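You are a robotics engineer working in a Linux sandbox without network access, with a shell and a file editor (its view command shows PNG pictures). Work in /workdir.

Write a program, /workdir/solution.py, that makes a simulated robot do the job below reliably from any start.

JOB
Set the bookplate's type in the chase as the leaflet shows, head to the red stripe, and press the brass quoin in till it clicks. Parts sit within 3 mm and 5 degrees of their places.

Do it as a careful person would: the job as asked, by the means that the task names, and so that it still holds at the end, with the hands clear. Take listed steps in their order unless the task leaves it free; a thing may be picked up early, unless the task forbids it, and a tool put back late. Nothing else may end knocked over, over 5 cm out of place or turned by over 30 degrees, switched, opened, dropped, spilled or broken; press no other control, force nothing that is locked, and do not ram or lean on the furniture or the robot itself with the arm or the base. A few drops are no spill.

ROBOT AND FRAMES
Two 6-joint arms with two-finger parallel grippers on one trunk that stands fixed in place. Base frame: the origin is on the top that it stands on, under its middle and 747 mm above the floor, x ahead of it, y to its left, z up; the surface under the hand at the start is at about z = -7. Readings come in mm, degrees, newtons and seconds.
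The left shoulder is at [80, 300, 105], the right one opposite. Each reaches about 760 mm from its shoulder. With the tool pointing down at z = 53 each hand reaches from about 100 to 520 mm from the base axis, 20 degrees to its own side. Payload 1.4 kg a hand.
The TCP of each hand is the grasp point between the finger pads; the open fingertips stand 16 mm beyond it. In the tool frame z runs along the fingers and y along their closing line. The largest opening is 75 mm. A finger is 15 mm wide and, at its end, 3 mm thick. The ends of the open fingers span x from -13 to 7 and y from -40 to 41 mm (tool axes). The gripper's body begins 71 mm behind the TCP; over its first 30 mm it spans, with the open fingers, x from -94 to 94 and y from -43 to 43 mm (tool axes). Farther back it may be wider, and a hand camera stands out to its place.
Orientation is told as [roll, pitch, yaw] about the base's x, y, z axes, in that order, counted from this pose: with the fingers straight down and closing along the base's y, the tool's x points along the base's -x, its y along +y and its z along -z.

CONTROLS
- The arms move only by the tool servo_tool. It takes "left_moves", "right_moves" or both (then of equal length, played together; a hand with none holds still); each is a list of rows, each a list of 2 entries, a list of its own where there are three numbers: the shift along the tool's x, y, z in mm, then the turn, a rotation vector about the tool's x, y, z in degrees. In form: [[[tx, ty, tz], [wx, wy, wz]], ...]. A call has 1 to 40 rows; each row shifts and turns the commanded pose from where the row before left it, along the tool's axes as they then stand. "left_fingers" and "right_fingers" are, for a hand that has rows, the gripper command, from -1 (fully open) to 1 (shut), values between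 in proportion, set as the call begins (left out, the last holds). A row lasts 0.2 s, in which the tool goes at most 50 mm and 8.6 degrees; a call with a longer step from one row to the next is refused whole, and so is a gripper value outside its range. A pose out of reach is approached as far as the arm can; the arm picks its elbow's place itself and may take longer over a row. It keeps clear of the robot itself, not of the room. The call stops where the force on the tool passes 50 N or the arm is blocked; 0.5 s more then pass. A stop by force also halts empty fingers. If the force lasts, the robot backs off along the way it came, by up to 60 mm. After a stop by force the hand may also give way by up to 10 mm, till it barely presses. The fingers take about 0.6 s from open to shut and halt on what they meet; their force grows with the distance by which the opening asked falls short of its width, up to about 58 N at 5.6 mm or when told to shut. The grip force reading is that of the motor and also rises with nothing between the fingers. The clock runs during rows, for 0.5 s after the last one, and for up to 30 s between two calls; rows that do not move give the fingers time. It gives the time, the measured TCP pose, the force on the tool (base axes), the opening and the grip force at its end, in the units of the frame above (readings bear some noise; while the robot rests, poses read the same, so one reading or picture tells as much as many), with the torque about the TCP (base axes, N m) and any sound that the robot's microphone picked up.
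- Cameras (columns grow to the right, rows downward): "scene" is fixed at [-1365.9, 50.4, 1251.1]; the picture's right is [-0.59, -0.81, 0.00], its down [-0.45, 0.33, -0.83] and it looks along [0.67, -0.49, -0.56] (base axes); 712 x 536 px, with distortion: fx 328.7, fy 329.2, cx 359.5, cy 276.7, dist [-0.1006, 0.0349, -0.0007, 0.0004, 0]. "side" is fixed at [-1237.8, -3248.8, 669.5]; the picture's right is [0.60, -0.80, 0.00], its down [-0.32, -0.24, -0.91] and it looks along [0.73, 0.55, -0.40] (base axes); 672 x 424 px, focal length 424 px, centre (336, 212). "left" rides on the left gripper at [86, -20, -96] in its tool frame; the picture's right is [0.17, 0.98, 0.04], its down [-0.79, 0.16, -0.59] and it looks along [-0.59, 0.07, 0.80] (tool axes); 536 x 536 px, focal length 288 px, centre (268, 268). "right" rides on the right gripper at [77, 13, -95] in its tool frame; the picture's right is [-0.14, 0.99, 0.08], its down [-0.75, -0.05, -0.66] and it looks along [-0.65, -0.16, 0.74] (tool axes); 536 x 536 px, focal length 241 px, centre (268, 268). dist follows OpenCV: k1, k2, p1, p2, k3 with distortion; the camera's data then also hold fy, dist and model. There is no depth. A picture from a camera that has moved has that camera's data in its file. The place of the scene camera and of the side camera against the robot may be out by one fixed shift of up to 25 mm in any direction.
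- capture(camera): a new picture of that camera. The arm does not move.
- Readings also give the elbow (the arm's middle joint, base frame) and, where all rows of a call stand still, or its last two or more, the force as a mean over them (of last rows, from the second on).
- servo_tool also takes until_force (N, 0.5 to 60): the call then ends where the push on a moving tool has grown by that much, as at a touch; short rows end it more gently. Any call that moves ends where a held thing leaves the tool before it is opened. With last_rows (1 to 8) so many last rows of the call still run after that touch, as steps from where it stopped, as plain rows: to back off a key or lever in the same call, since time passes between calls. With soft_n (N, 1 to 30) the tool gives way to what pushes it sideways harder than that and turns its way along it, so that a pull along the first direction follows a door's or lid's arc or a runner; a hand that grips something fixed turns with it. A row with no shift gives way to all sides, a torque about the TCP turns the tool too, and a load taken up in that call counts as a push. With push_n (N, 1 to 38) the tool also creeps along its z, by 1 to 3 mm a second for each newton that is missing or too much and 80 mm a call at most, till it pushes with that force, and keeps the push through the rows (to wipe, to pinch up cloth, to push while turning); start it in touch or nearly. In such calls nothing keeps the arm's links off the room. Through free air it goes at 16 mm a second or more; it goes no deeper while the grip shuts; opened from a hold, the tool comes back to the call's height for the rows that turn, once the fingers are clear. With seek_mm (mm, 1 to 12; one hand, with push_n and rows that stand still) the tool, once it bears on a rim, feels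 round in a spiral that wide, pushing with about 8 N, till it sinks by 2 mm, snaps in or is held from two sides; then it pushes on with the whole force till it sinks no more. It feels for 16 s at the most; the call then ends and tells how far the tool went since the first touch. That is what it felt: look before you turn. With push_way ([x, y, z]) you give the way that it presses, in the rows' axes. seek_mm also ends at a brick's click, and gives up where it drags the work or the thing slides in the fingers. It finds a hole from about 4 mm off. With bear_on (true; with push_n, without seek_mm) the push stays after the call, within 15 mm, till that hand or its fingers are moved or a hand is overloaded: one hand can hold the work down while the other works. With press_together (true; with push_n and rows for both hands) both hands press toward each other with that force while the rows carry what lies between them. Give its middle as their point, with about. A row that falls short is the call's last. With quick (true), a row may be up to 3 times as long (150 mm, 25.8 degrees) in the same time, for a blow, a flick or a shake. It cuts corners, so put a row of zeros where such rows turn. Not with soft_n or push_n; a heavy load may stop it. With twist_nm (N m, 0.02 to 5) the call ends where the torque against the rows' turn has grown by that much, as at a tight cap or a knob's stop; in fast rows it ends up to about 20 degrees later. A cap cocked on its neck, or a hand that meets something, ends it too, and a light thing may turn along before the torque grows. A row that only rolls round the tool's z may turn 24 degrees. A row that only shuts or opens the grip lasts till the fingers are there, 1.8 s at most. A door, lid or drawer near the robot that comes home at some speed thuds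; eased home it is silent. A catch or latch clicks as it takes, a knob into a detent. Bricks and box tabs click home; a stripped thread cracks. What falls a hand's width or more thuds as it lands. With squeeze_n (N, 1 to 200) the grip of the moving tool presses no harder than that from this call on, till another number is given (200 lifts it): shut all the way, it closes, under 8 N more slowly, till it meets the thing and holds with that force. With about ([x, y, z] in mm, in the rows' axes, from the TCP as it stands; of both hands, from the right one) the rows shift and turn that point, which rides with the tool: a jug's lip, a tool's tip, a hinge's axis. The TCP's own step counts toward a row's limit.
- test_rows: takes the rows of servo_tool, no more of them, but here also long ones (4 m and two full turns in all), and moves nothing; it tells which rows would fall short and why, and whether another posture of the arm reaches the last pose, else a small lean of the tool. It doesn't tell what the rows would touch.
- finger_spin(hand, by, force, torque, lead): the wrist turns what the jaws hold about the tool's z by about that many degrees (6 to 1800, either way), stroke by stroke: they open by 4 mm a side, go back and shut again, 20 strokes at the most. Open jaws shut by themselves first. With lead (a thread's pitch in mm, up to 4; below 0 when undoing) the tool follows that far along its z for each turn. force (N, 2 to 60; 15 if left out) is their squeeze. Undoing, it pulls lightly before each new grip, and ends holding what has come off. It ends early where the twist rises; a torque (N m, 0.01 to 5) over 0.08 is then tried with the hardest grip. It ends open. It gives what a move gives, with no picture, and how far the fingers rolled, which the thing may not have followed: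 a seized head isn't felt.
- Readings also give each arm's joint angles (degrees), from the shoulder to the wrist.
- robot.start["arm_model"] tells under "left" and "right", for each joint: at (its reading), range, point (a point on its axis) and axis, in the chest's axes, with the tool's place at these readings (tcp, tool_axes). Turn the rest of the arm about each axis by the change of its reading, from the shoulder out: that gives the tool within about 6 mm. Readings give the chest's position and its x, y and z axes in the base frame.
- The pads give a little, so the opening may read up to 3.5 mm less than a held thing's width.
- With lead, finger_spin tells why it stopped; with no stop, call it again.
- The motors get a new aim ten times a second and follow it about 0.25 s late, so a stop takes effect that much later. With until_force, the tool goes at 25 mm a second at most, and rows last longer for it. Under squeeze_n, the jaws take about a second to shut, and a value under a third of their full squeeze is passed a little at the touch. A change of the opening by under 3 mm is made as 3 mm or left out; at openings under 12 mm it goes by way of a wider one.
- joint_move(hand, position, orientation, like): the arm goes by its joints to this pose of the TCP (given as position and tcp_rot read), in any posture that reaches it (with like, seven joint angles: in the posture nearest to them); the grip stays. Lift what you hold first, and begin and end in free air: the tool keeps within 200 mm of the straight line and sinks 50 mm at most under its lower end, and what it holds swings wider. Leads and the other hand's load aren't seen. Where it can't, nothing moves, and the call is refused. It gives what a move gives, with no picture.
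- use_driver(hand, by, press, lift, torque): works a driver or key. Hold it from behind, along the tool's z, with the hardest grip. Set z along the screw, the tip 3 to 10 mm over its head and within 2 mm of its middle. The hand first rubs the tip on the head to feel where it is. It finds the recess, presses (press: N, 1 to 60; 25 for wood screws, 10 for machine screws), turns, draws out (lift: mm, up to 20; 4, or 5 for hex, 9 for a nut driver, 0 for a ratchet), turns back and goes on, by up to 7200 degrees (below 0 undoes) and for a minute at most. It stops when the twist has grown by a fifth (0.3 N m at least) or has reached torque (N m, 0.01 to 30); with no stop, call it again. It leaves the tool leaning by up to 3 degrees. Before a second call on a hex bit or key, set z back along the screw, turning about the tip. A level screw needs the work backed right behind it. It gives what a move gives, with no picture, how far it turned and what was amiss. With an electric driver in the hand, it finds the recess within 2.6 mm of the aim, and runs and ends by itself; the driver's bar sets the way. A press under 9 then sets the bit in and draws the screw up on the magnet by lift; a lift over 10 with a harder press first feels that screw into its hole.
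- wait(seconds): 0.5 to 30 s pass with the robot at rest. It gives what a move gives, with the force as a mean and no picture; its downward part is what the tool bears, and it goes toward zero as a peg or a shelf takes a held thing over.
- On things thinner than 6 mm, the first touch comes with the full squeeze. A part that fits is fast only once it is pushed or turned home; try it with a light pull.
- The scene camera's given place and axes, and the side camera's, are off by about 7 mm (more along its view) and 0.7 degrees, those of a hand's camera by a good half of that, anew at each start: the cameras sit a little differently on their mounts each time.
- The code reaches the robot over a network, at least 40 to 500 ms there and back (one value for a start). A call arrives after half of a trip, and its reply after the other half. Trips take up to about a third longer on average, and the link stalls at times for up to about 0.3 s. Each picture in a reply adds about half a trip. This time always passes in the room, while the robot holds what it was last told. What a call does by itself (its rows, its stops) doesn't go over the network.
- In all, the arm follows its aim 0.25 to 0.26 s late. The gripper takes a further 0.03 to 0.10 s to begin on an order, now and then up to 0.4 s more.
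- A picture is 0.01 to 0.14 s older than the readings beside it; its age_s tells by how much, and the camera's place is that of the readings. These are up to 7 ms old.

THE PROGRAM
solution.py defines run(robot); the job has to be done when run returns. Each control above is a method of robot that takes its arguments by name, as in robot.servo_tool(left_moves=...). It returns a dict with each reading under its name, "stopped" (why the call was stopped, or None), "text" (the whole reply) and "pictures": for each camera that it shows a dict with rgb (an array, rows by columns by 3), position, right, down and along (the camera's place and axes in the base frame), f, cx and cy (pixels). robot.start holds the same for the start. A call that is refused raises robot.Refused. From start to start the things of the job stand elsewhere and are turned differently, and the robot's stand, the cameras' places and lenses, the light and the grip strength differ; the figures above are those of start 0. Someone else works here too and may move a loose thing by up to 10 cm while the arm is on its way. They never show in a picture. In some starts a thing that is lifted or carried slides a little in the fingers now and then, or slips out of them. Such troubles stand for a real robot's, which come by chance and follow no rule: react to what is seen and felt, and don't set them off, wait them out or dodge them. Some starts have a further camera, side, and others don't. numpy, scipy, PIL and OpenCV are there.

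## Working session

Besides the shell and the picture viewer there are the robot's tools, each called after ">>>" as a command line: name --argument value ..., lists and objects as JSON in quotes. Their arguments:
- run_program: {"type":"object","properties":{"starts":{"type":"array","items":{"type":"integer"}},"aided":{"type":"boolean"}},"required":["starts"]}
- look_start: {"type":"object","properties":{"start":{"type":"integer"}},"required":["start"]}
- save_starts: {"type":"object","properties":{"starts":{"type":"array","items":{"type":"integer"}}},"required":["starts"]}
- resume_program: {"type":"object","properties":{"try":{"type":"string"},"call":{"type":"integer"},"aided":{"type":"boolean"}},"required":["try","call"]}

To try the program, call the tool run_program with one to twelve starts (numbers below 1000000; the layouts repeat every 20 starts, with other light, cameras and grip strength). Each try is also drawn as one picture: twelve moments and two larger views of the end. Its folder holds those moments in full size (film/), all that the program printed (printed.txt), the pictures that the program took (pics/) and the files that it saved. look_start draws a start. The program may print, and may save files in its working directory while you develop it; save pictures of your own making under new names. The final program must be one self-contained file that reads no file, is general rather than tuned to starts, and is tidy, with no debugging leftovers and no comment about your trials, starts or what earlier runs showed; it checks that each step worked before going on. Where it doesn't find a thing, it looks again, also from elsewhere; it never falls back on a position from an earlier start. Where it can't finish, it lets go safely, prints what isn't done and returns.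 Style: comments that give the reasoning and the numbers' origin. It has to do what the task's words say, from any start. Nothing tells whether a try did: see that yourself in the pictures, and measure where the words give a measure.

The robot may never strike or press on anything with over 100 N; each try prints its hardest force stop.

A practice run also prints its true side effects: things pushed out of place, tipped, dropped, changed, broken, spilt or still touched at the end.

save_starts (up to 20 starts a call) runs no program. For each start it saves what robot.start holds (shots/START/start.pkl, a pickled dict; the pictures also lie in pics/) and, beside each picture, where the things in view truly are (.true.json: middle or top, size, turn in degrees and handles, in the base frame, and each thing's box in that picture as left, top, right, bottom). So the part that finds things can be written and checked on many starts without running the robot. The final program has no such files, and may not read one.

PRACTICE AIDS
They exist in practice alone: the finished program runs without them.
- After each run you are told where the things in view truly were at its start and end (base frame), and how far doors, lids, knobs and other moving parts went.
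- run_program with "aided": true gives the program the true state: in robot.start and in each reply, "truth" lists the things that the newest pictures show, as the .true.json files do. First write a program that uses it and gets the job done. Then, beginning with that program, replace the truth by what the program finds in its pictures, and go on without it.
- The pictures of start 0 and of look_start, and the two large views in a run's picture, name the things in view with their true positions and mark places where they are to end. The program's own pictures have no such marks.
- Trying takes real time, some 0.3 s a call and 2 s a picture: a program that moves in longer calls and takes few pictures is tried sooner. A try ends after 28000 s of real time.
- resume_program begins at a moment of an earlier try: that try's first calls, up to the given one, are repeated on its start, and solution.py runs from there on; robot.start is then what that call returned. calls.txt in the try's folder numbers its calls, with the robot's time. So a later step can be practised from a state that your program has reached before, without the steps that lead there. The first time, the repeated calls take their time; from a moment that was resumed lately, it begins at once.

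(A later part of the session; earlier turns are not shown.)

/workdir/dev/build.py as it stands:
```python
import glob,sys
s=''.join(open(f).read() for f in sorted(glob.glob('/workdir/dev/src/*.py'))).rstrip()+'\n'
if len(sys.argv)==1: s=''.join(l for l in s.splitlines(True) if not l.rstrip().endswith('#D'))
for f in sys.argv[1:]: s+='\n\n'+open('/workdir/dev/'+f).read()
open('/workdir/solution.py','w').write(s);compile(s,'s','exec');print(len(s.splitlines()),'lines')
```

```bash
cd /workdir/dev && cat src/30_* src/40_* | grep -v '#D$'
```

```text
# ======================================================================================
# Wire models and how they are fitted to a picture's edges
# ======================================================================================

class Shape:
    """Edges cut into short pieces, with the solid boxes that can hide them.

    A row of `pieces` holds five vectors: middle, half length, the normals of the two faces
    that meet there (seen if one of them is), and the way to the darker side (zero: unknown).
    """

    def __init__(self):
        self.pieces = np.zeros((0, 5, 3))
        self.boxes = np.zeros((0, 2, 3))

    def line(self, a, b, faces=((0, 0, 1), (0, 0, 1)), dark=(0, 0, 0), step=4.0):
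        a, b = np.array(a, float), np.array(b, float)
        count = max(1, round(norm(b - a) / step))
        rows = np.zeros((count, 5, 3))
        rows[:, 0] = a + np.outer((np.arange(count) + 0.5) / count, b - a)
        rows[:, 1:] = (b - a) / count / 2, *faces, dark
        self.pieces = np.concatenate([self.pieces, rows])
        return self

    def solid(self, low, high):
        self.boxes = np.concatenate([self.boxes, [[low, high]]])
        return self

    def box(self, low, high, step=4.0):
        ends, unit = np.array([low, high], float), np.eye(3)
        for along, (m, n) in itertools.product(range(3), itertools.product((0, 1), repeat=2)):
            i, j = (along + 1) % 3, (along + 2) % 3
            edge = ends.copy()
            edge[:, i], edge[:, j] = ends[m, i], ends[n, j]
            self.line(*edge, faces=(unit[i] * (2 * m - 1), unit[j] * (2 * n - 1)), step=step)
        return self.solid(low, high)

    def scaled(self, factor):
        other = Shape()
        other.pieces, other.boxes = self.pieces.copy(), self.boxes * factor
        other.pieces[:, :2] *= factor
        return other


def hidden_by(boxes, pose, points, eye):
    """Which points the boxes (in `pose`) hide from the eye. The boxes are shrunk by 0.2 mm
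    so that they do not hide their own edges."""
    back = inv(pose)
    start = carry(back, points)[:, None]
    way = carry(back, eye) - start + 1e-9
    one, other = (boxes[:, 0] + 0.2 - start) / way, (boxes[:, 1] - 0.2 - start) / way
    enters, leaves = np.minimum(one, other).max(2), np.maximum(one, other).min(2)
    return ((enters < leaves) & (leaves > 0) & (enters < 1)).any(1)


def visible_pieces(view, shape, pose, others=()):
    """The shape's pieces that this view shows; `others` are (shape, pose) that may hide them."""
    sight = carry(inv(pose), view.eye) - shape.pieces[:, 0]
    facing = np.einsum("nfk,nk->nf", shape.pieces[:, 2:4], sight) / norm(sight)[:, None]
    pieces = shape.pieces[facing.max(1) > 0.08]
    points = carry(pose, pieces[:, 0])
    seen = view.shows(points)
    for solid, place in ((shape, pose), *others):
        seen &= ~hidden_by(solid.boxes, place, points, view.eye)
    return pieces[seen]


def edge_candidates(view, pieces, pose, reach):
    """Across each piece, the four clearest edges within `reach` pixels.
    Gives the pieces' pixels, their normals, the edges' offsets and their clearness (0 to 1)."""
    middle = view.project(carry(pose, pieces[:, 0]))
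    half = view.project(carry(pose, pieces[:, 0] + pieces[:, 1])) - middle
    normal = half[:, ::-1] * [1, -1] / np.maximum(norm(half), 1e-6)[:, None]
    across, along = np.arange(-reach - 2, reach + 2.1, 0.5), np.linspace(-0.8, 0.8, 5)
    spots = (middle[:, None, None] + along[:, None, None] * half[:, None, None]
             + across[:, None] * normal[:, None, None])
    profile = sample(view.rgb, spots.reshape(len(pieces), -1, 2)).reshape(len(pieces), 5, -1, 3).mean(1)
    slope = 2 * ndimage.gaussian_filter1d(profile, 1.3, axis=1, order=1, mode="nearest")
    steepness = norm(slope) / np.sqrt(3)
    darker = np.sign(((view.project(carry(pose, pieces[:, 0] + pieces[:, 4])) - middle) * normal).sum(1))
    contrast = steepness / (profile.mean(2) + 25)
    # A slope of 1.5 % a pixel stands clear of the grain. Sharpening leaves weaker false
    # edges two pixels beside a strong one; the second factor takes those down.
    clear = contrast**2 / (contrast**2 + 0.015**2)
    clear *= (steepness / (ndimage.maximum_filter1d(steepness, 11, axis=1) + 1e-6)) ** 2
    clear *= slope.sum(2) * darker[:, None] <= 0
    before, here, after = steepness[:, :-2], steepness[:, 1:-1], steepness[:, 2:]
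    clear = clear[:, 1:-1] * ((here > before) & (here >= after))
    offset = across[1:-1] + 0.25 * np.clip((after - before) / np.maximum(2 * here - before - after, 1e-6), -1, 1)
    best = np.argsort(-clear, axis=1)[:, :4]
    return middle, normal, np.take_along_axis(offset, best, 1), np.take_along_axis(clear, best, 1)


def draw_to_edges(slopes, offset, clear, window, spread, state=0.0):
    """The change of some figures that brings the pieces onto edges, and its covariance. `slopes` tells
    how each figure moves each piece, in pixels. A piece is drawn to all edges near it, the more the
    nearer, within a window that narrows; so a wrong edge beside the right one does no harm."""
    step = np.zeros(len(spread))
    for width in np.geomspace(0.6 * window, 0.45, 12):
        pull = clear * np.exp(-0.5 * ((offset - (slopes @ step)[:, None]) / width) ** 2)
        pull /= (pull.sum(1, keepdims=True) + 0.25) * width**2  # 0.25: the odds that the edge is not there
        covariance = inv((slopes.T * pull.sum(1)) @ slopes + np.diag(spread**-2.0))
        step = covariance @ (slopes.T @ (pull * offset).sum(1) - state / spread**2)
    return step, covariance


class Fit:
    """A fitted pose and size factor, the share of the edge pieces that found an edge, and their number."""

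    def __init__(self, pose, size, score, count):
        self.pose, self.size, self.score, self.count = pose, size, score, count


def fit_edges(views, shape, guess, spread, reach=4.0, others=()):
    """Fit a shape's pose to the edges in one or more views.
    `spread` tells how far the guess may be out: shifts and turns in the shape's own axes, then the size (0.01 is 1 %).
    """
    spread = np.maximum(np.asarray(spread, float), 1e-5)
    state, score, count = np.zeros(7), 0.0, 0

    def posed(vector):
        return guess @ from_vector(vector) @ np.diag([1 + vector[6]] * 3 + [1])

    for window in (reach, min(reach, 2.0)):
        pose, found = posed(state), []
        for view in views:
            pieces = visible_pieces(view, shape, pose, others)
            if len(pieces):
                middle, normal, offset, clear = edge_candidates(view, pieces, pose, window)
                slopes = [((view.project(carry(posed(state + 1e-3 * unit), pieces[:, 0])) - middle) * normal).sum(1)
                          for unit in np.eye(7)]
                found.append((np.transpose(slopes) * 1e3, offset, clear))
        if not found:
            return Fit(guess, 1.0, 0.0, 0)
        slopes, offset, clear = (np.concatenate(column) for column in zip(*found))
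        step, _ = draw_to_edges(slopes, offset, clear, window, spread, state)
        state = state + step
        hits = (clear * np.exp(-0.5 * ((offset - (slopes @ step)[:, None]) / 0.7) ** 2)).max(1)
        score, count = hits.mean(), len(hits)
    return Fit(guess @ from_vector(state), 1 + state[6], score, count)


def edge_field(rgb, blur, knee):
    """Edges as vectors of twice their normal's angle, so that light-to-dark and dark-to-light
    add up. Their length levels off at 1 beyond a slope of `knee` (share of the brightness a pixel)."""
    levels = cv2.GaussianBlur(np.log(rgb.astype(np.float32) + 20), (0, 0), blur)
    gx, gy = cv2.Sobel(levels, -1, 1, 0) / 8, cv2.Sobel(levels, -1, 0, 1) / 8
    xx, yy, xy = (gx * gx).mean(2), (gy * gy).mean(2), (gx * gy).mean(2)
    return np.dstack([xx - yy, 2 * xy]) / np.sqrt((xx + yy + 1e-9) * (xx + yy + knee**2))[..., None]


def search_edges(views, shape, guess, spans, others=()):
    """Of the poses round a guess, the one whose edges match the views best. `spans` tells how far
    to go each way: shifts (in steps of 1 mm) and turns (of 1.5 mm at the shape's ends), in its own axes."""
    shown = [(view, pieces) for view in views if len(pieces := visible_pieces(view, shape, guess, others)) > 5]
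    steps = np.repeat([1.0, np.degrees(1.5 / abs(shape.pieces[:, 0]).max())], 3)
    ticks = [np.arange(-n, n + 1) * step for n, step in zip(np.ceil(spans / steps), steps)]
    shifts = np.array(list(itertools.product(*ticks[:3]))) @ guess[:3, :3].T
    best = (0.0, guess)
    for turns in itertools.product(*ticks[3:]):
        pose = guess @ from_vector((0, 0, 0) + turns)
        match = -0.05 * norm(shifts)  # where the edges leave it open, stay near the guess
        for view, pieces in shown:
            points = carry(pose, pieces[:, 0])
            along = view.project(points + pieces[:, 1] @ pose[:3, :3].T) - view.project(points)
            twice = 2 * np.arctan2(along[:, 0], -along[:, 1])
            found = sample(view.edges, view.project(points + shifts[:, None]))
            match += (found * np.c_[np.cos(twice), np.sin(twice)]).sum((1, 2))
        if match.max() > best[0]:
            best = (match.max(), shift(*shifts[match.argmax()]) @ pose)
    return best[1]


def edge_match(views, fields, pieces, poses):
    """For each of many poses: how well those pieces that face the views run along their edge fields."""
    points, halves, *normals = pieces[:, :4].swapaxes(0, 1)[:, None] @ poses[:, :3, :3].swapaxes(1, 2)
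    points += poses[:, None, :3, 3]
    total, count = 0.0, len(pieces) / 2
    for view, field in zip(views, fields):
        seen = view.shows(points) & ((normals * (view.eye - points)).sum(3).max(0) > 0)
        pixels = view.project(points)
        across = (view.project(points + halves) - pixels) @ [1j, -1]
        total += ((sample(field, pixels) @ [1, -1j] * np.exp(2j * np.angle(across))).real * seen).sum(1)
        count += seen.sum(1)
    return total / count


# ======================================================================================
# The hand as its own camera sees it
# ======================================================================================

# A finger's outline, traced in pictures of the hand and scaled by touching the mat: tool x,
# distance outward from half the opening, tool z. It runs from the far edge round the tip
# and up the back.
TIP = 16.0
FINGER = np.array([[-42.9, 1.5, -29.2], [-6.4, -0.1, 13.4], [5.5, 0.2, TIP], [6.4, 2.8, TIP],
                   [6.9, 7.7, -12.6], [6.8, 24.5, -52.2], [6.8, 25.5, -62.2]])
FULL_OPENING = 75.0


def on_finger(points, which, opening):
    return (np.asarray(points, float) + [0, opening / 2, 0]) * [1, which, 1]


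def find_mount(views, told_mount):
    """Where the camera truly sits on the hand. Its given place is some mm out, so it is
    shifted till the fingers' outline lies on the edges that stay put through all the views."""
    still_edges = np.median([edge_field(view.rgb, 0.8, 0.08) for view in views], axis=0)
    outline = Shape()
    for which in (-1, 1):
        for a, b in itertools.pairwise(on_finger(FINGER, which, FULL_OPENING)):
            outline.line(a, b, step=1.5)
    camera = copy.copy(views[0])
    camera.pose = told_mount
    for span, blur in ((10.0, 1.5), (1.2, 0.6)):
        points = outline.pieces[:, 0]
        along = camera.project(points + outline.pieces[:, 1]) - camera.project(points)
        twice = 2 * np.arctan2(along[:, 0], -along[:, 1])
        steps = np.linspace(-span, span, 31)
        shifts = np.array(list(itertools.product(steps, steps, 1.8 * steps))) @ told_mount[:3, :3].T
        found = sample(cv2.GaussianBlur(still_edges, (0, 0), blur), camera.project(points - shifts[:, None]))
        agreement = (found * np.c_[np.cos(twice), np.sin(twice)]).sum((1, 2))
        camera.pose = shift(*shifts[agreement.argmax()]) @ camera.pose
    return camera.pose


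def sight_past_hand(view, mount, opening):
    """Mask of the pixels that neither the fingers nor the gripper's body cover."""
    lower = np.r_[FINGER[1:5], [[-28, 0, -12], [-28, 7, -12], [7, 0, -12]]]
    upper = np.r_[FINGER[4:], lower[-3:], [FINGER[0], [7, 2, -62], [-74, 2, -62], [-74, 25, -62]]]
    solids = [on_finger(part, which, opening) for part in (lower, upper) for which in (-1, 1)]
    half = max(52, opening / 2 + 26)
    solids.append(list(itertools.product((8, -94), (-half, half), (-63, -103))))
    solids.append(list(itertools.product((-10, -80), (-35, 35), (-100, -150))))
    mask = np.ones(view.rgb.shape[:2], np.uint8)
    for solid in solids:
        pixels = view.project(carry(view.pose @ inv(mount), solid))
        cv2.fillConvexPoly(mask, cv2.convexHull(np.round(pixels).astype(np.int32)), 0)
    return cv2.erode(mask, np.ones((5, 5), np.uint8))


# ======================================================================================
# What the arms' readings truly mean
# ======================================================================================

class ArmModel:
    """Turns joint readings into the hand's true pose. It is fitted to all the places at
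    which the hand's camera has located itself on the mat."""

    # How far each unknown may be from zero: the foot's place, the zeros of the six joints, the
    # give of joints 2 to 5 (degrees per N m), the play of joints 4 and 5, the fingers' seat.
    SPREAD = np.array([10.0] * 3 + [3] * 6 + [0.3, 0.3, 1, 1] + [0.4] * 2 + [1.5] * 3 + [0.25] * 2)
    # What the fitted model leaves unexplained, in mm and degrees; mostly play in the wrist.
    SCATTER = np.array([1.0, 1.0, 0.6, 0.3, 0.3, 0.2])

    def __init__(self, side):
        self.side = side
        self.values = np.zeros(len(self.SPREAD))
        self.joints, self.poses = [], []

    def pose(self, joints, values=None):
        values = self.values if values is None else values
        torque = gravity_torque(self.side, joints)
        true = np.add(joints, values[3:9])
        true[..., 1:5] += values[9:13] * torque
        true[..., 3:5] += values[13:15] * np.tanh(torque[..., 2:] / 0.2)
        return shift(*values[:3]) @ forward(self.side, true) @ from_vector(np.r_[values[15:], 0])

    def posture(self, pose):
        """Joint readings at which the hand truly has this pose (or these poses)."""
        aim = pose
        for _ in range(4):
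            aim = aim @ inv(self.pose(inverse(self.side, aim))) @ pose
        return inverse(self.side, aim)

    def misses(self, values, joints, poses):
        """Shifts and turns, in the world's axes, from the model's poses to measured ones."""
        own = self.pose(joints, values)
        turns = Rotation.from_matrix(poses[:, :3, :3] @ own[:, :3, :3].transpose(0, 2, 1))
        return np.c_[poses[:, :3, 3] - own[:, :3, 3], turns.as_rotvec(degrees=True)]

    def cost(self, values, misses):
        """Residuals for least squares; the arcsinh keeps a stray view from weighing much."""
        return np.r_[np.arcsinh(misses / self.SCATTER).ravel(), values / self.SPREAD]

    def learn(self, joints, poses, rounds=3):
        self.joints += joints
        self.poses += poses
        joints, poses = np.array(self.joints), np.array(self.poses)
        self.values = least_squares(lambda values: self.cost(values, self.misses(values, joints, poses)),
                                    self.values, x_scale=self.SPREAD, max_nfev=rounds).x


def count_cells(model, views, mount):
    """Each view tells its place on the grid only within a cell. This finds the whole cells that
    make one arm's views agree with its readings. It gives the grid's pose as this arm has
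    it and the views that agree, and leaves their poses in the grid's axes."""
    located = []
    for view in views:
        start = search_grid(view, view.pose)
        if start is not None:
            pose, support = refine_on_grid(view, start, trust=(10, 2))
            if support > GRID_SUPPORT:
                located.append((view, pose, yaw_of(view.pose @ inv(pose))))
    if len(located) < 3:
        raise Trouble("the mat's grid cannot be made out")
    views, cameras, yaws = zip(*located)
    joints, hands = np.array([view.joints for view in views]), np.array(cameras) @ inv(mount)

    def in_cells(unknown):
        grid = turn(2, unknown[2]) @ shift(*unknown[:2])
        misses = model.misses(unknown[3:], joints, grid @ hands)
        return misses[:, :2] @ grid[:2, :2] / GRID_PITCH, misses[:, 2:]

    def cost(unknown, sideways):
        cells, rest = in_cells(unknown)
        # The grid's pose stands in for the foot's x, y and turn, so those are held at zero.
        return np.r_[model.cost(unknown[3:], np.c_[sideways * wrap(cells, 1) * GRID_PITCH, rest]),
                     unknown[[3, 4, 6]] * 10, unknown[:2] / 1e3]

    # Heights and angles first: they are not ambiguous, and they take out most of the error.
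    unknown = least_squares(cost, np.r_[0, 0, np.median(yaws), model.values], args=(0,)).x
    unknown[:2] -= np.angle(np.exp(2j * np.pi * in_cells(unknown)[0]).sum(0)) / (2 * np.pi) * GRID_PITCH
    unknown = least_squares(cost, unknown, args=(1,)).x
    agreeing = []
    for view, camera, cells, rest in zip(views, cameras, *in_cells(unknown)):
        if norm(np.r_[wrap(cells, 1) * GRID_PITCH, rest[0]]) < 6 and norm(rest[1:]) < 2:
            view.pose = shift(*-np.round(cells) * GRID_PITCH) @ camera
            agreeing.append(view)
    return turn(2, unknown[2]) @ shift(*unknown[:2]), agreeing
```

```bash
cd /workdir/dev && cat src/70_* | grep -v '#D$'
```

```text
# ======================================================================================
# Finding things in pictures
# ======================================================================================

BENCH = np.array([[-60.0, -580.0], [720.0, 660.0]])  # the corners of what the arms can reach


def around(point, radius):
    return np.asarray(point)[:2] + [[-radius], [radius]]


def level_grid(area, step, height):
    x, y = np.mgrid[area[0, 0]:area[1, 0]:step, area[0, 1]:area[1, 1]:step]
    return np.dstack([x, y, 0 * x + height])


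def best_views(views, points, count):
    """The views that show the points best: most of them, large, and from above."""
    def worth(view):
        return view.shows(points).mean() ** 4 * view.eye[2] / norm(view.eye - points.mean(0)) ** 3

    return sorted((view for view in views if view.shows(points).mean() > 0.3), key=worth)[:-count - 1:-1]


def fit_lying(views, shape, guess, others=(), reach=4.0):
    """Fit something that lies on a level surface: it can only slide and turn about the upright."""
    upright = abs(guess[2, :3]) > 0.7
    return fit_edges(views, shape, guess, np.r_[3.0 * ~upright, 4.0 * upright, 0], reach, others)


def refit_lying(views, shape, guess, mm, degrees, others=()):
    """As fit_lying, from a guess that may be out by so much."""
    upright = abs(guess[2, :3]) > 0.7
    guess = search_edges(views, shape, guess, np.r_[mm * ~upright, degrees * upright], others)
    return fit_lying(views, shape, guess, others, reach=3)


def outline_candidates(views, shape, rest, area, floor, count, allowed=lambda point: True):
    """Poses at which the top edges of a shape, lying as `rest`, match the views' edges best.
    All views are laid onto the level of that top, where only edges of that height agree."""
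    middles, halves = carry(rest, shape.pieces[:, 0]), shape.pieces[:, 1] @ rest[:3, :3].T
    top = middles[:, 2] > middles[:, 2].max() - 1.1
    middles, halves, height = middles[top, :2] @ [1, 1j], halves[top, :2] @ [1, 1j], middles[top, 2].mean()
    step = 2.0 if np.ptp(area, axis=0).max() > 400 else 1.0
    points = level_grid(area, step, floor + height)
    edges, weights = np.zeros(points.shape[:2]), 1e-6
    for view in views if step > 1 else best_views(views, points[::8, ::8].reshape(-1, 3), 5):
        weight = cv2.erode(view.shows(points).astype(np.float32), np.ones((5, 5))) * sharpness(view, points)
        field = edge_field(sample(view.rgb, view.project(points)), 0.7, 0.06)
        edges, weights = edges + weight * (field @ np.complex64([1, -1j])), weights + weight
    size = [fft.next_fast_len(n) for n in points.shape[:2]]
    spectrum = fft.fft2(ndimage.gaussian_filter(np.complex64(edges / weights), 0.6), size)
    dots = (middles[:, None] + halves[:, None] * [-0.67, 0, 0.67]).ravel() / step
    twice = np.repeat(halves**2 / abs(halves), 3)
    best, best_yaw = np.zeros(size), np.zeros(size)
    for yaw in np.arange(0, 360, 3 if abs(middles).max() > 40 else 6):
        spin, pattern = np.exp(1j * np.radians(yaw)), np.zeros(size, np.complex64)
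        at = np.round(dots * spin)
        np.add.at(pattern, (at.real.astype(int), at.imag.astype(int)), twice * spin**2)
        match = fft.ifft2(spectrum * fft.fft2(pattern).conj()).real
        best_yaw[match > best] = yaw
        best = np.maximum(best, match)
    peaks = np.argwhere((best == ndimage.maximum_filter(best, int(16 / step))) & (best > 0))
    spots = area[0] + step * peaks[np.argsort(-best[tuple(peaks.T)])]
    spots = itertools.islice((spot for spot in spots if allowed(np.r_[spot, floor + 8])), count)
    return [flat(*spot, floor, best_yaw[tuple(np.int32((spot - area[0]) / step + 0.5))]) @ rest for spot in spots]


def hue_at(views, points):
    """The hue of these points against the mat's, as the best views of them have it."""
    found = [hue(sample(view.rgb, view.project(points)[None]))[0][view.shows(points)] - view.tint
             for view in best_views(views, points, 3)]
    return np.concatenate(found).mean(0) if found else np.zeros(2)


def find_chase(views, area=BENCH, scales=(0.94, 1.0, 1.06)):
    found = []
    for scale in scales:
        model = Chase(scale=scale)
        guesses = outline_candidates(views, model.shape, np.eye(4), area, 0.0, 2)
        for guess in guesses + [guess @ turn(2, 180) for guess in guesses]:
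            shown = best_views(views, carry(guess, model.shape.pieces[:, 0]), 6)
            fit = fit_edges(shown, model.shape, guess, [3, 3, 0, 0, 0, 3, 0.03], reach=6)
            chase = Chase(fit.pose, scale * fit.size)
            if hue_at(views, carry(chase.pose, (chase.stripe + chase.stripe.mean(0)) / 2))[0] > 0.2:
                found.append((fit.score, chase))
    score, chase = max(found, key=lambda pair: pair[0], default=(0, None))
    if score < 0.45:
        raise Trouble("the chase was not found")
    return chase


def face_match(view, kind, pose, others=()):
    """How like its letter a block's face looks (a correlation; 0 if it is hidden or turned away)."""
    points, expected = kind.face(round(np.clip(0.9 * norm(view.eye - pose[:3, 3]) / view.focal, 0.5, 1.5), 1))
    # Only an upright block's face is sure to be lighter than what is round it.
    seen = (abs(points[..., :2]) < kind.size[:2] / 2 - 1).all(2) | (pose[2, 2] > 0.9)
    points = carry(pose, points)
    seen &= view.shows(points)
    for shape, place in others:
        seen &= ~hidden_by(shape.boxes, place, points.reshape(-1, 3), view.eye).reshape(seen.shape)
    if seen.mean() < 0.4 or (view.eye - points[0, 0]) @ pose[:3, 2] < 0.2 * norm(view.eye - points[0, 0]):
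        return 0.0
    found, expected = sample(view.yellow, view.project(points))[seen], expected[seen]
    faint = 0.05 * found.mean() + 1  # a pattern as faint as the mat's ruling does not count
    return float(np.cov(found, expected)[0, 1] / (np.hypot(found.std(), faint) * expected.std() + 1e-6))


def read_block(view, kinds, spot, radius, floor=0.0, others=()):
    """The upright block near a spot, as the kind and pose that match best."""
    step = round(np.clip(norm(view.eye - spot) / view.focal, 0.8, 1.3), 1)
    half = int((radius + 22) / step)
    x, y = np.meshgrid(*[(np.arange(-half, half) + 0.5) * step] * 2)
    patch = np.dstack([x, y, 0 * x + kinds[0].size[2] - 1])
    image = cv2.GaussianBlur(view.yellow, (0, 0), 0.5)
    guesses = []
    for yaw in range(0, 360, 8):
        frame = flat(*spot[:2], floor, yaw)
        picture = sample(image, view.project(carry(frame, patch)))
        for kind in kinds:
            match = cv2.matchTemplate(picture, kind.face(step)[1], cv2.TM_CCOEFF_NORMED)
            offsets = (np.dstack(np.indices(match.shape)[::-1]) - np.array(match.shape[::-1]) // 2) * step
            peak = np.unravel_index(np.where(norm(offsets) <= radius, match, -1).argmax(), match.shape)
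            guesses.append(Thing(kind, frame @ shift(*offsets[peak]), match[peak]))
    tried = []
    for guess in sorted(guesses, key=lambda thing: -thing.score):
        if len(tried) < 5 and not any(t.kind is guess.kind and apart(t.pose, guess.pose)[1] < 20 for t in tried):
            pose = fit_lying([view], guess.shape, guess.pose, others, reach=3).pose
            tried.append(Thing(guess.kind, pose, face_match(view, guess.kind, pose, others)))
    return max(tried, key=lambda thing: thing.score)


def head_lead(view, kind, pose, others):
    """How clearly an S or X looks as in this pose rather than half turned, in standard deviations.
    The S's two outlines differ by only 0.4 mm, less than a pixel. So the edges are measured along the mean
    of both, and explained by a slide, a turn, ink that looks thicker or thinner, and a share of that difference."""
    own, mean = kind.twinned.pieces, Shape()
    turned = np.roll(own, len(own) // 2, axis=0) * [-1, -1, 1]
    mean.pieces = np.concatenate([own + turned, (own - turned)[:, :1]], axis=1) / 2
    pieces = visible_pieces(view, mean, pose, others)
    if len(pieces) < len(own) / 3:  # half of them face a camera
        return 0.0
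    middle, normal, offset, clear = edge_candidates(view, pieces, pose, 1.5)
    ways = [1, 0, 0], [0, 1, 0], np.cross([0, 0, 0.1], pieces[:, 0]), pieces[:, 4], pieces[:, 5]
    slopes = np.transpose([((view.project(carry(pose, pieces[:, 0] + way)) - middle) * normal).sum(1) for way in ways])
    shares, covariance = draw_to_edges(slopes, offset, clear, 1.5, np.array([1.0, 1, 1, 1, 2]))
    return shares[-1] / np.sqrt(covariance[-1, -1])


def contrast(view):
    """How much the brightness changes round each pixel: a letter stands out even on the wooden bench."""
    return cv2.morphologyEx(np.log(np.float32(view.rgb[..., 1]) + 20), cv2.MORPH_GRADIENT, np.ones((5, 5)))


def patches(views, area, feature, known):
    """The middles of the patches of about a block's size in which a feature stands out, the clearest
    first. The `known` things (shape, pose) are blotted out."""
    def blotted(view):
        image = feature(view)
        for shape, pose in known:
            points = carry(pose, shape.pieces[:, 0])
            if view.shows(points).any():
                hull = cv2.convexHull(np.int32(view.project(points)))
                cv2.polylines(cv2.fillConvexPoly(image, hull, 0), [hull], True, 0, 7)
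        return image

    points = level_grid(area, 3.0, 15.0)
    level = np.float32(from_above(views, points, blotted) + 0 * points[..., 0])
    # Whatever goes on for 90 mm in some direction is the ground, not a block.
    rods = [cv2.line(np.zeros((31, 31), np.uint8), *np.int32(15.5 + np.outer([15, -15], way[:2, 0])), 1)
            for way in turn(2, np.arange(0, 180, 10))]
    level -= np.max([cv2.morphologyEx(level, cv2.MORPH_OPEN, rod) for rod in rods], axis=0)
    level = cv2.GaussianBlur(level, (0, 0), 3.5)
    peaks = (level == ndimage.maximum_filter(level, 7)) & (level > 0.06)
    return points[peaks][np.argsort(-level[peaks])]


def best_way(views, kind, guess, others):
    """A lying part, fitted by its body's edges from a guess and from that guess's half turns.
    Where a block's face is in view, its letter has to bear the pose out."""
    found = []
    for pose in kind.half_turns(guess):
        fit = fit_lying(views, kind.body, pose, others)
        faces = [match - 0.4 for view in views if kind.ink and (match := face_match(view, kind, fit.pose, others))]
        score = fit.score * fit.count / (fit.count + 15) + 0.3 * np.mean(faces or 0)
        found.append(Thing(kind, fit.pose, score + 0.02 * (pose is guess)))
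        if fit.score < 0.3 and kind.ink:
            break
    return max(found, key=lambda thing: thing.score)


def find_level(views, kind, area, floor, others, allowed):
    """Likely poses of a part that lies flat on a level, any way up."""
    count = int(np.clip(np.ptp(area, axis=0).max() / 40, 2, 25))
    return [best_way(best_views(views, carry(guess, corners(*kind.bounds)), 4), kind, guess, others)
            for rest in kind.rests() for guess in outline_candidates(views, kind.body, rest, area, floor, count, allowed)]


def find_leaning(views, kind, area, floor, others, allowed):
    """Likely poses of a part that leans on something. To any one view it still looks much as if it lay flat,
    so such outlines are tilted and slid along the line of sight at random, ever less, till all views agree."""
    random, middle, found = np.random.default_rng(0), kind.bounds.mean(0), []
    tilts = np.minimum(0.35, 16 / np.sqrt((kind.size**2).sum() - kind.size**2))  # radians: 8 mm at a corner
    rounds = [(share, [cv2.GaussianBlur(view.edges, (0, 0), 2.8 * share) for view in views])
              for share in (1, 0.6, 0.35, 0.2)]
    for view, rest in itertools.product(views, kind.rests()):
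        for guess in outline_candidates([view], kind.body, rest, area, floor, 5, allowed):
            poses = guess[None]
            for share, fields in rounds:
                poses = random.choice(poses, 400) @ shift(*middle)
                slide, sideways, turns = share * random.normal(size=(3, len(poses), 3))
                poses[:, :3, 3] += 14 * slide[:, :1] * (view.eye - poses[:, :3, 3]) / view.eye[2] + 2 * sideways
                poses[:, :3, :3] = poses[:, :3, :3] @ Rotation.from_rotvec(tilts * turns).as_matrix()
                poses = poses @ shift(*-middle)
                match = edge_match(views, fields, kind.body.pieces[::2], poses)
                poses = poses[np.argsort(-match)[:8]]
            if allowed(carry(poses[0], middle)) and carry(poses[0], corners(*kind.bounds))[:, 2].min() > -5:
                found.append(Thing(kind, poses[0], match.max()))
    fits = [fit_edges(views, kind.body, thing.pose, [2] * 3 + [4] * 3 + [0], 3, others)
            for thing in sorted(found, key=lambda thing: thing.score)[-10:]]
    return [best_way(views, kind, fit.pose, others) for fit in fits]
```

```bash
cd /workdir/dev && python3 build.py && cp ../solution.py final_c.py && cd .. && grep -nE '#D|say\(|keep\(|Spy|open\(|truth|pickle|traceback|\blag\b' solution.py; awk 'length>125' solution.py | wc -l; grep -niE '#.*\b(trial|run [0-9]|start [0-9]|earlier run|debug)' solution.py; python3 -m pyflakes solution.py 2>&1 | head
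```

```text
2477 lines
0
python3.13: No module named pyflakes
```

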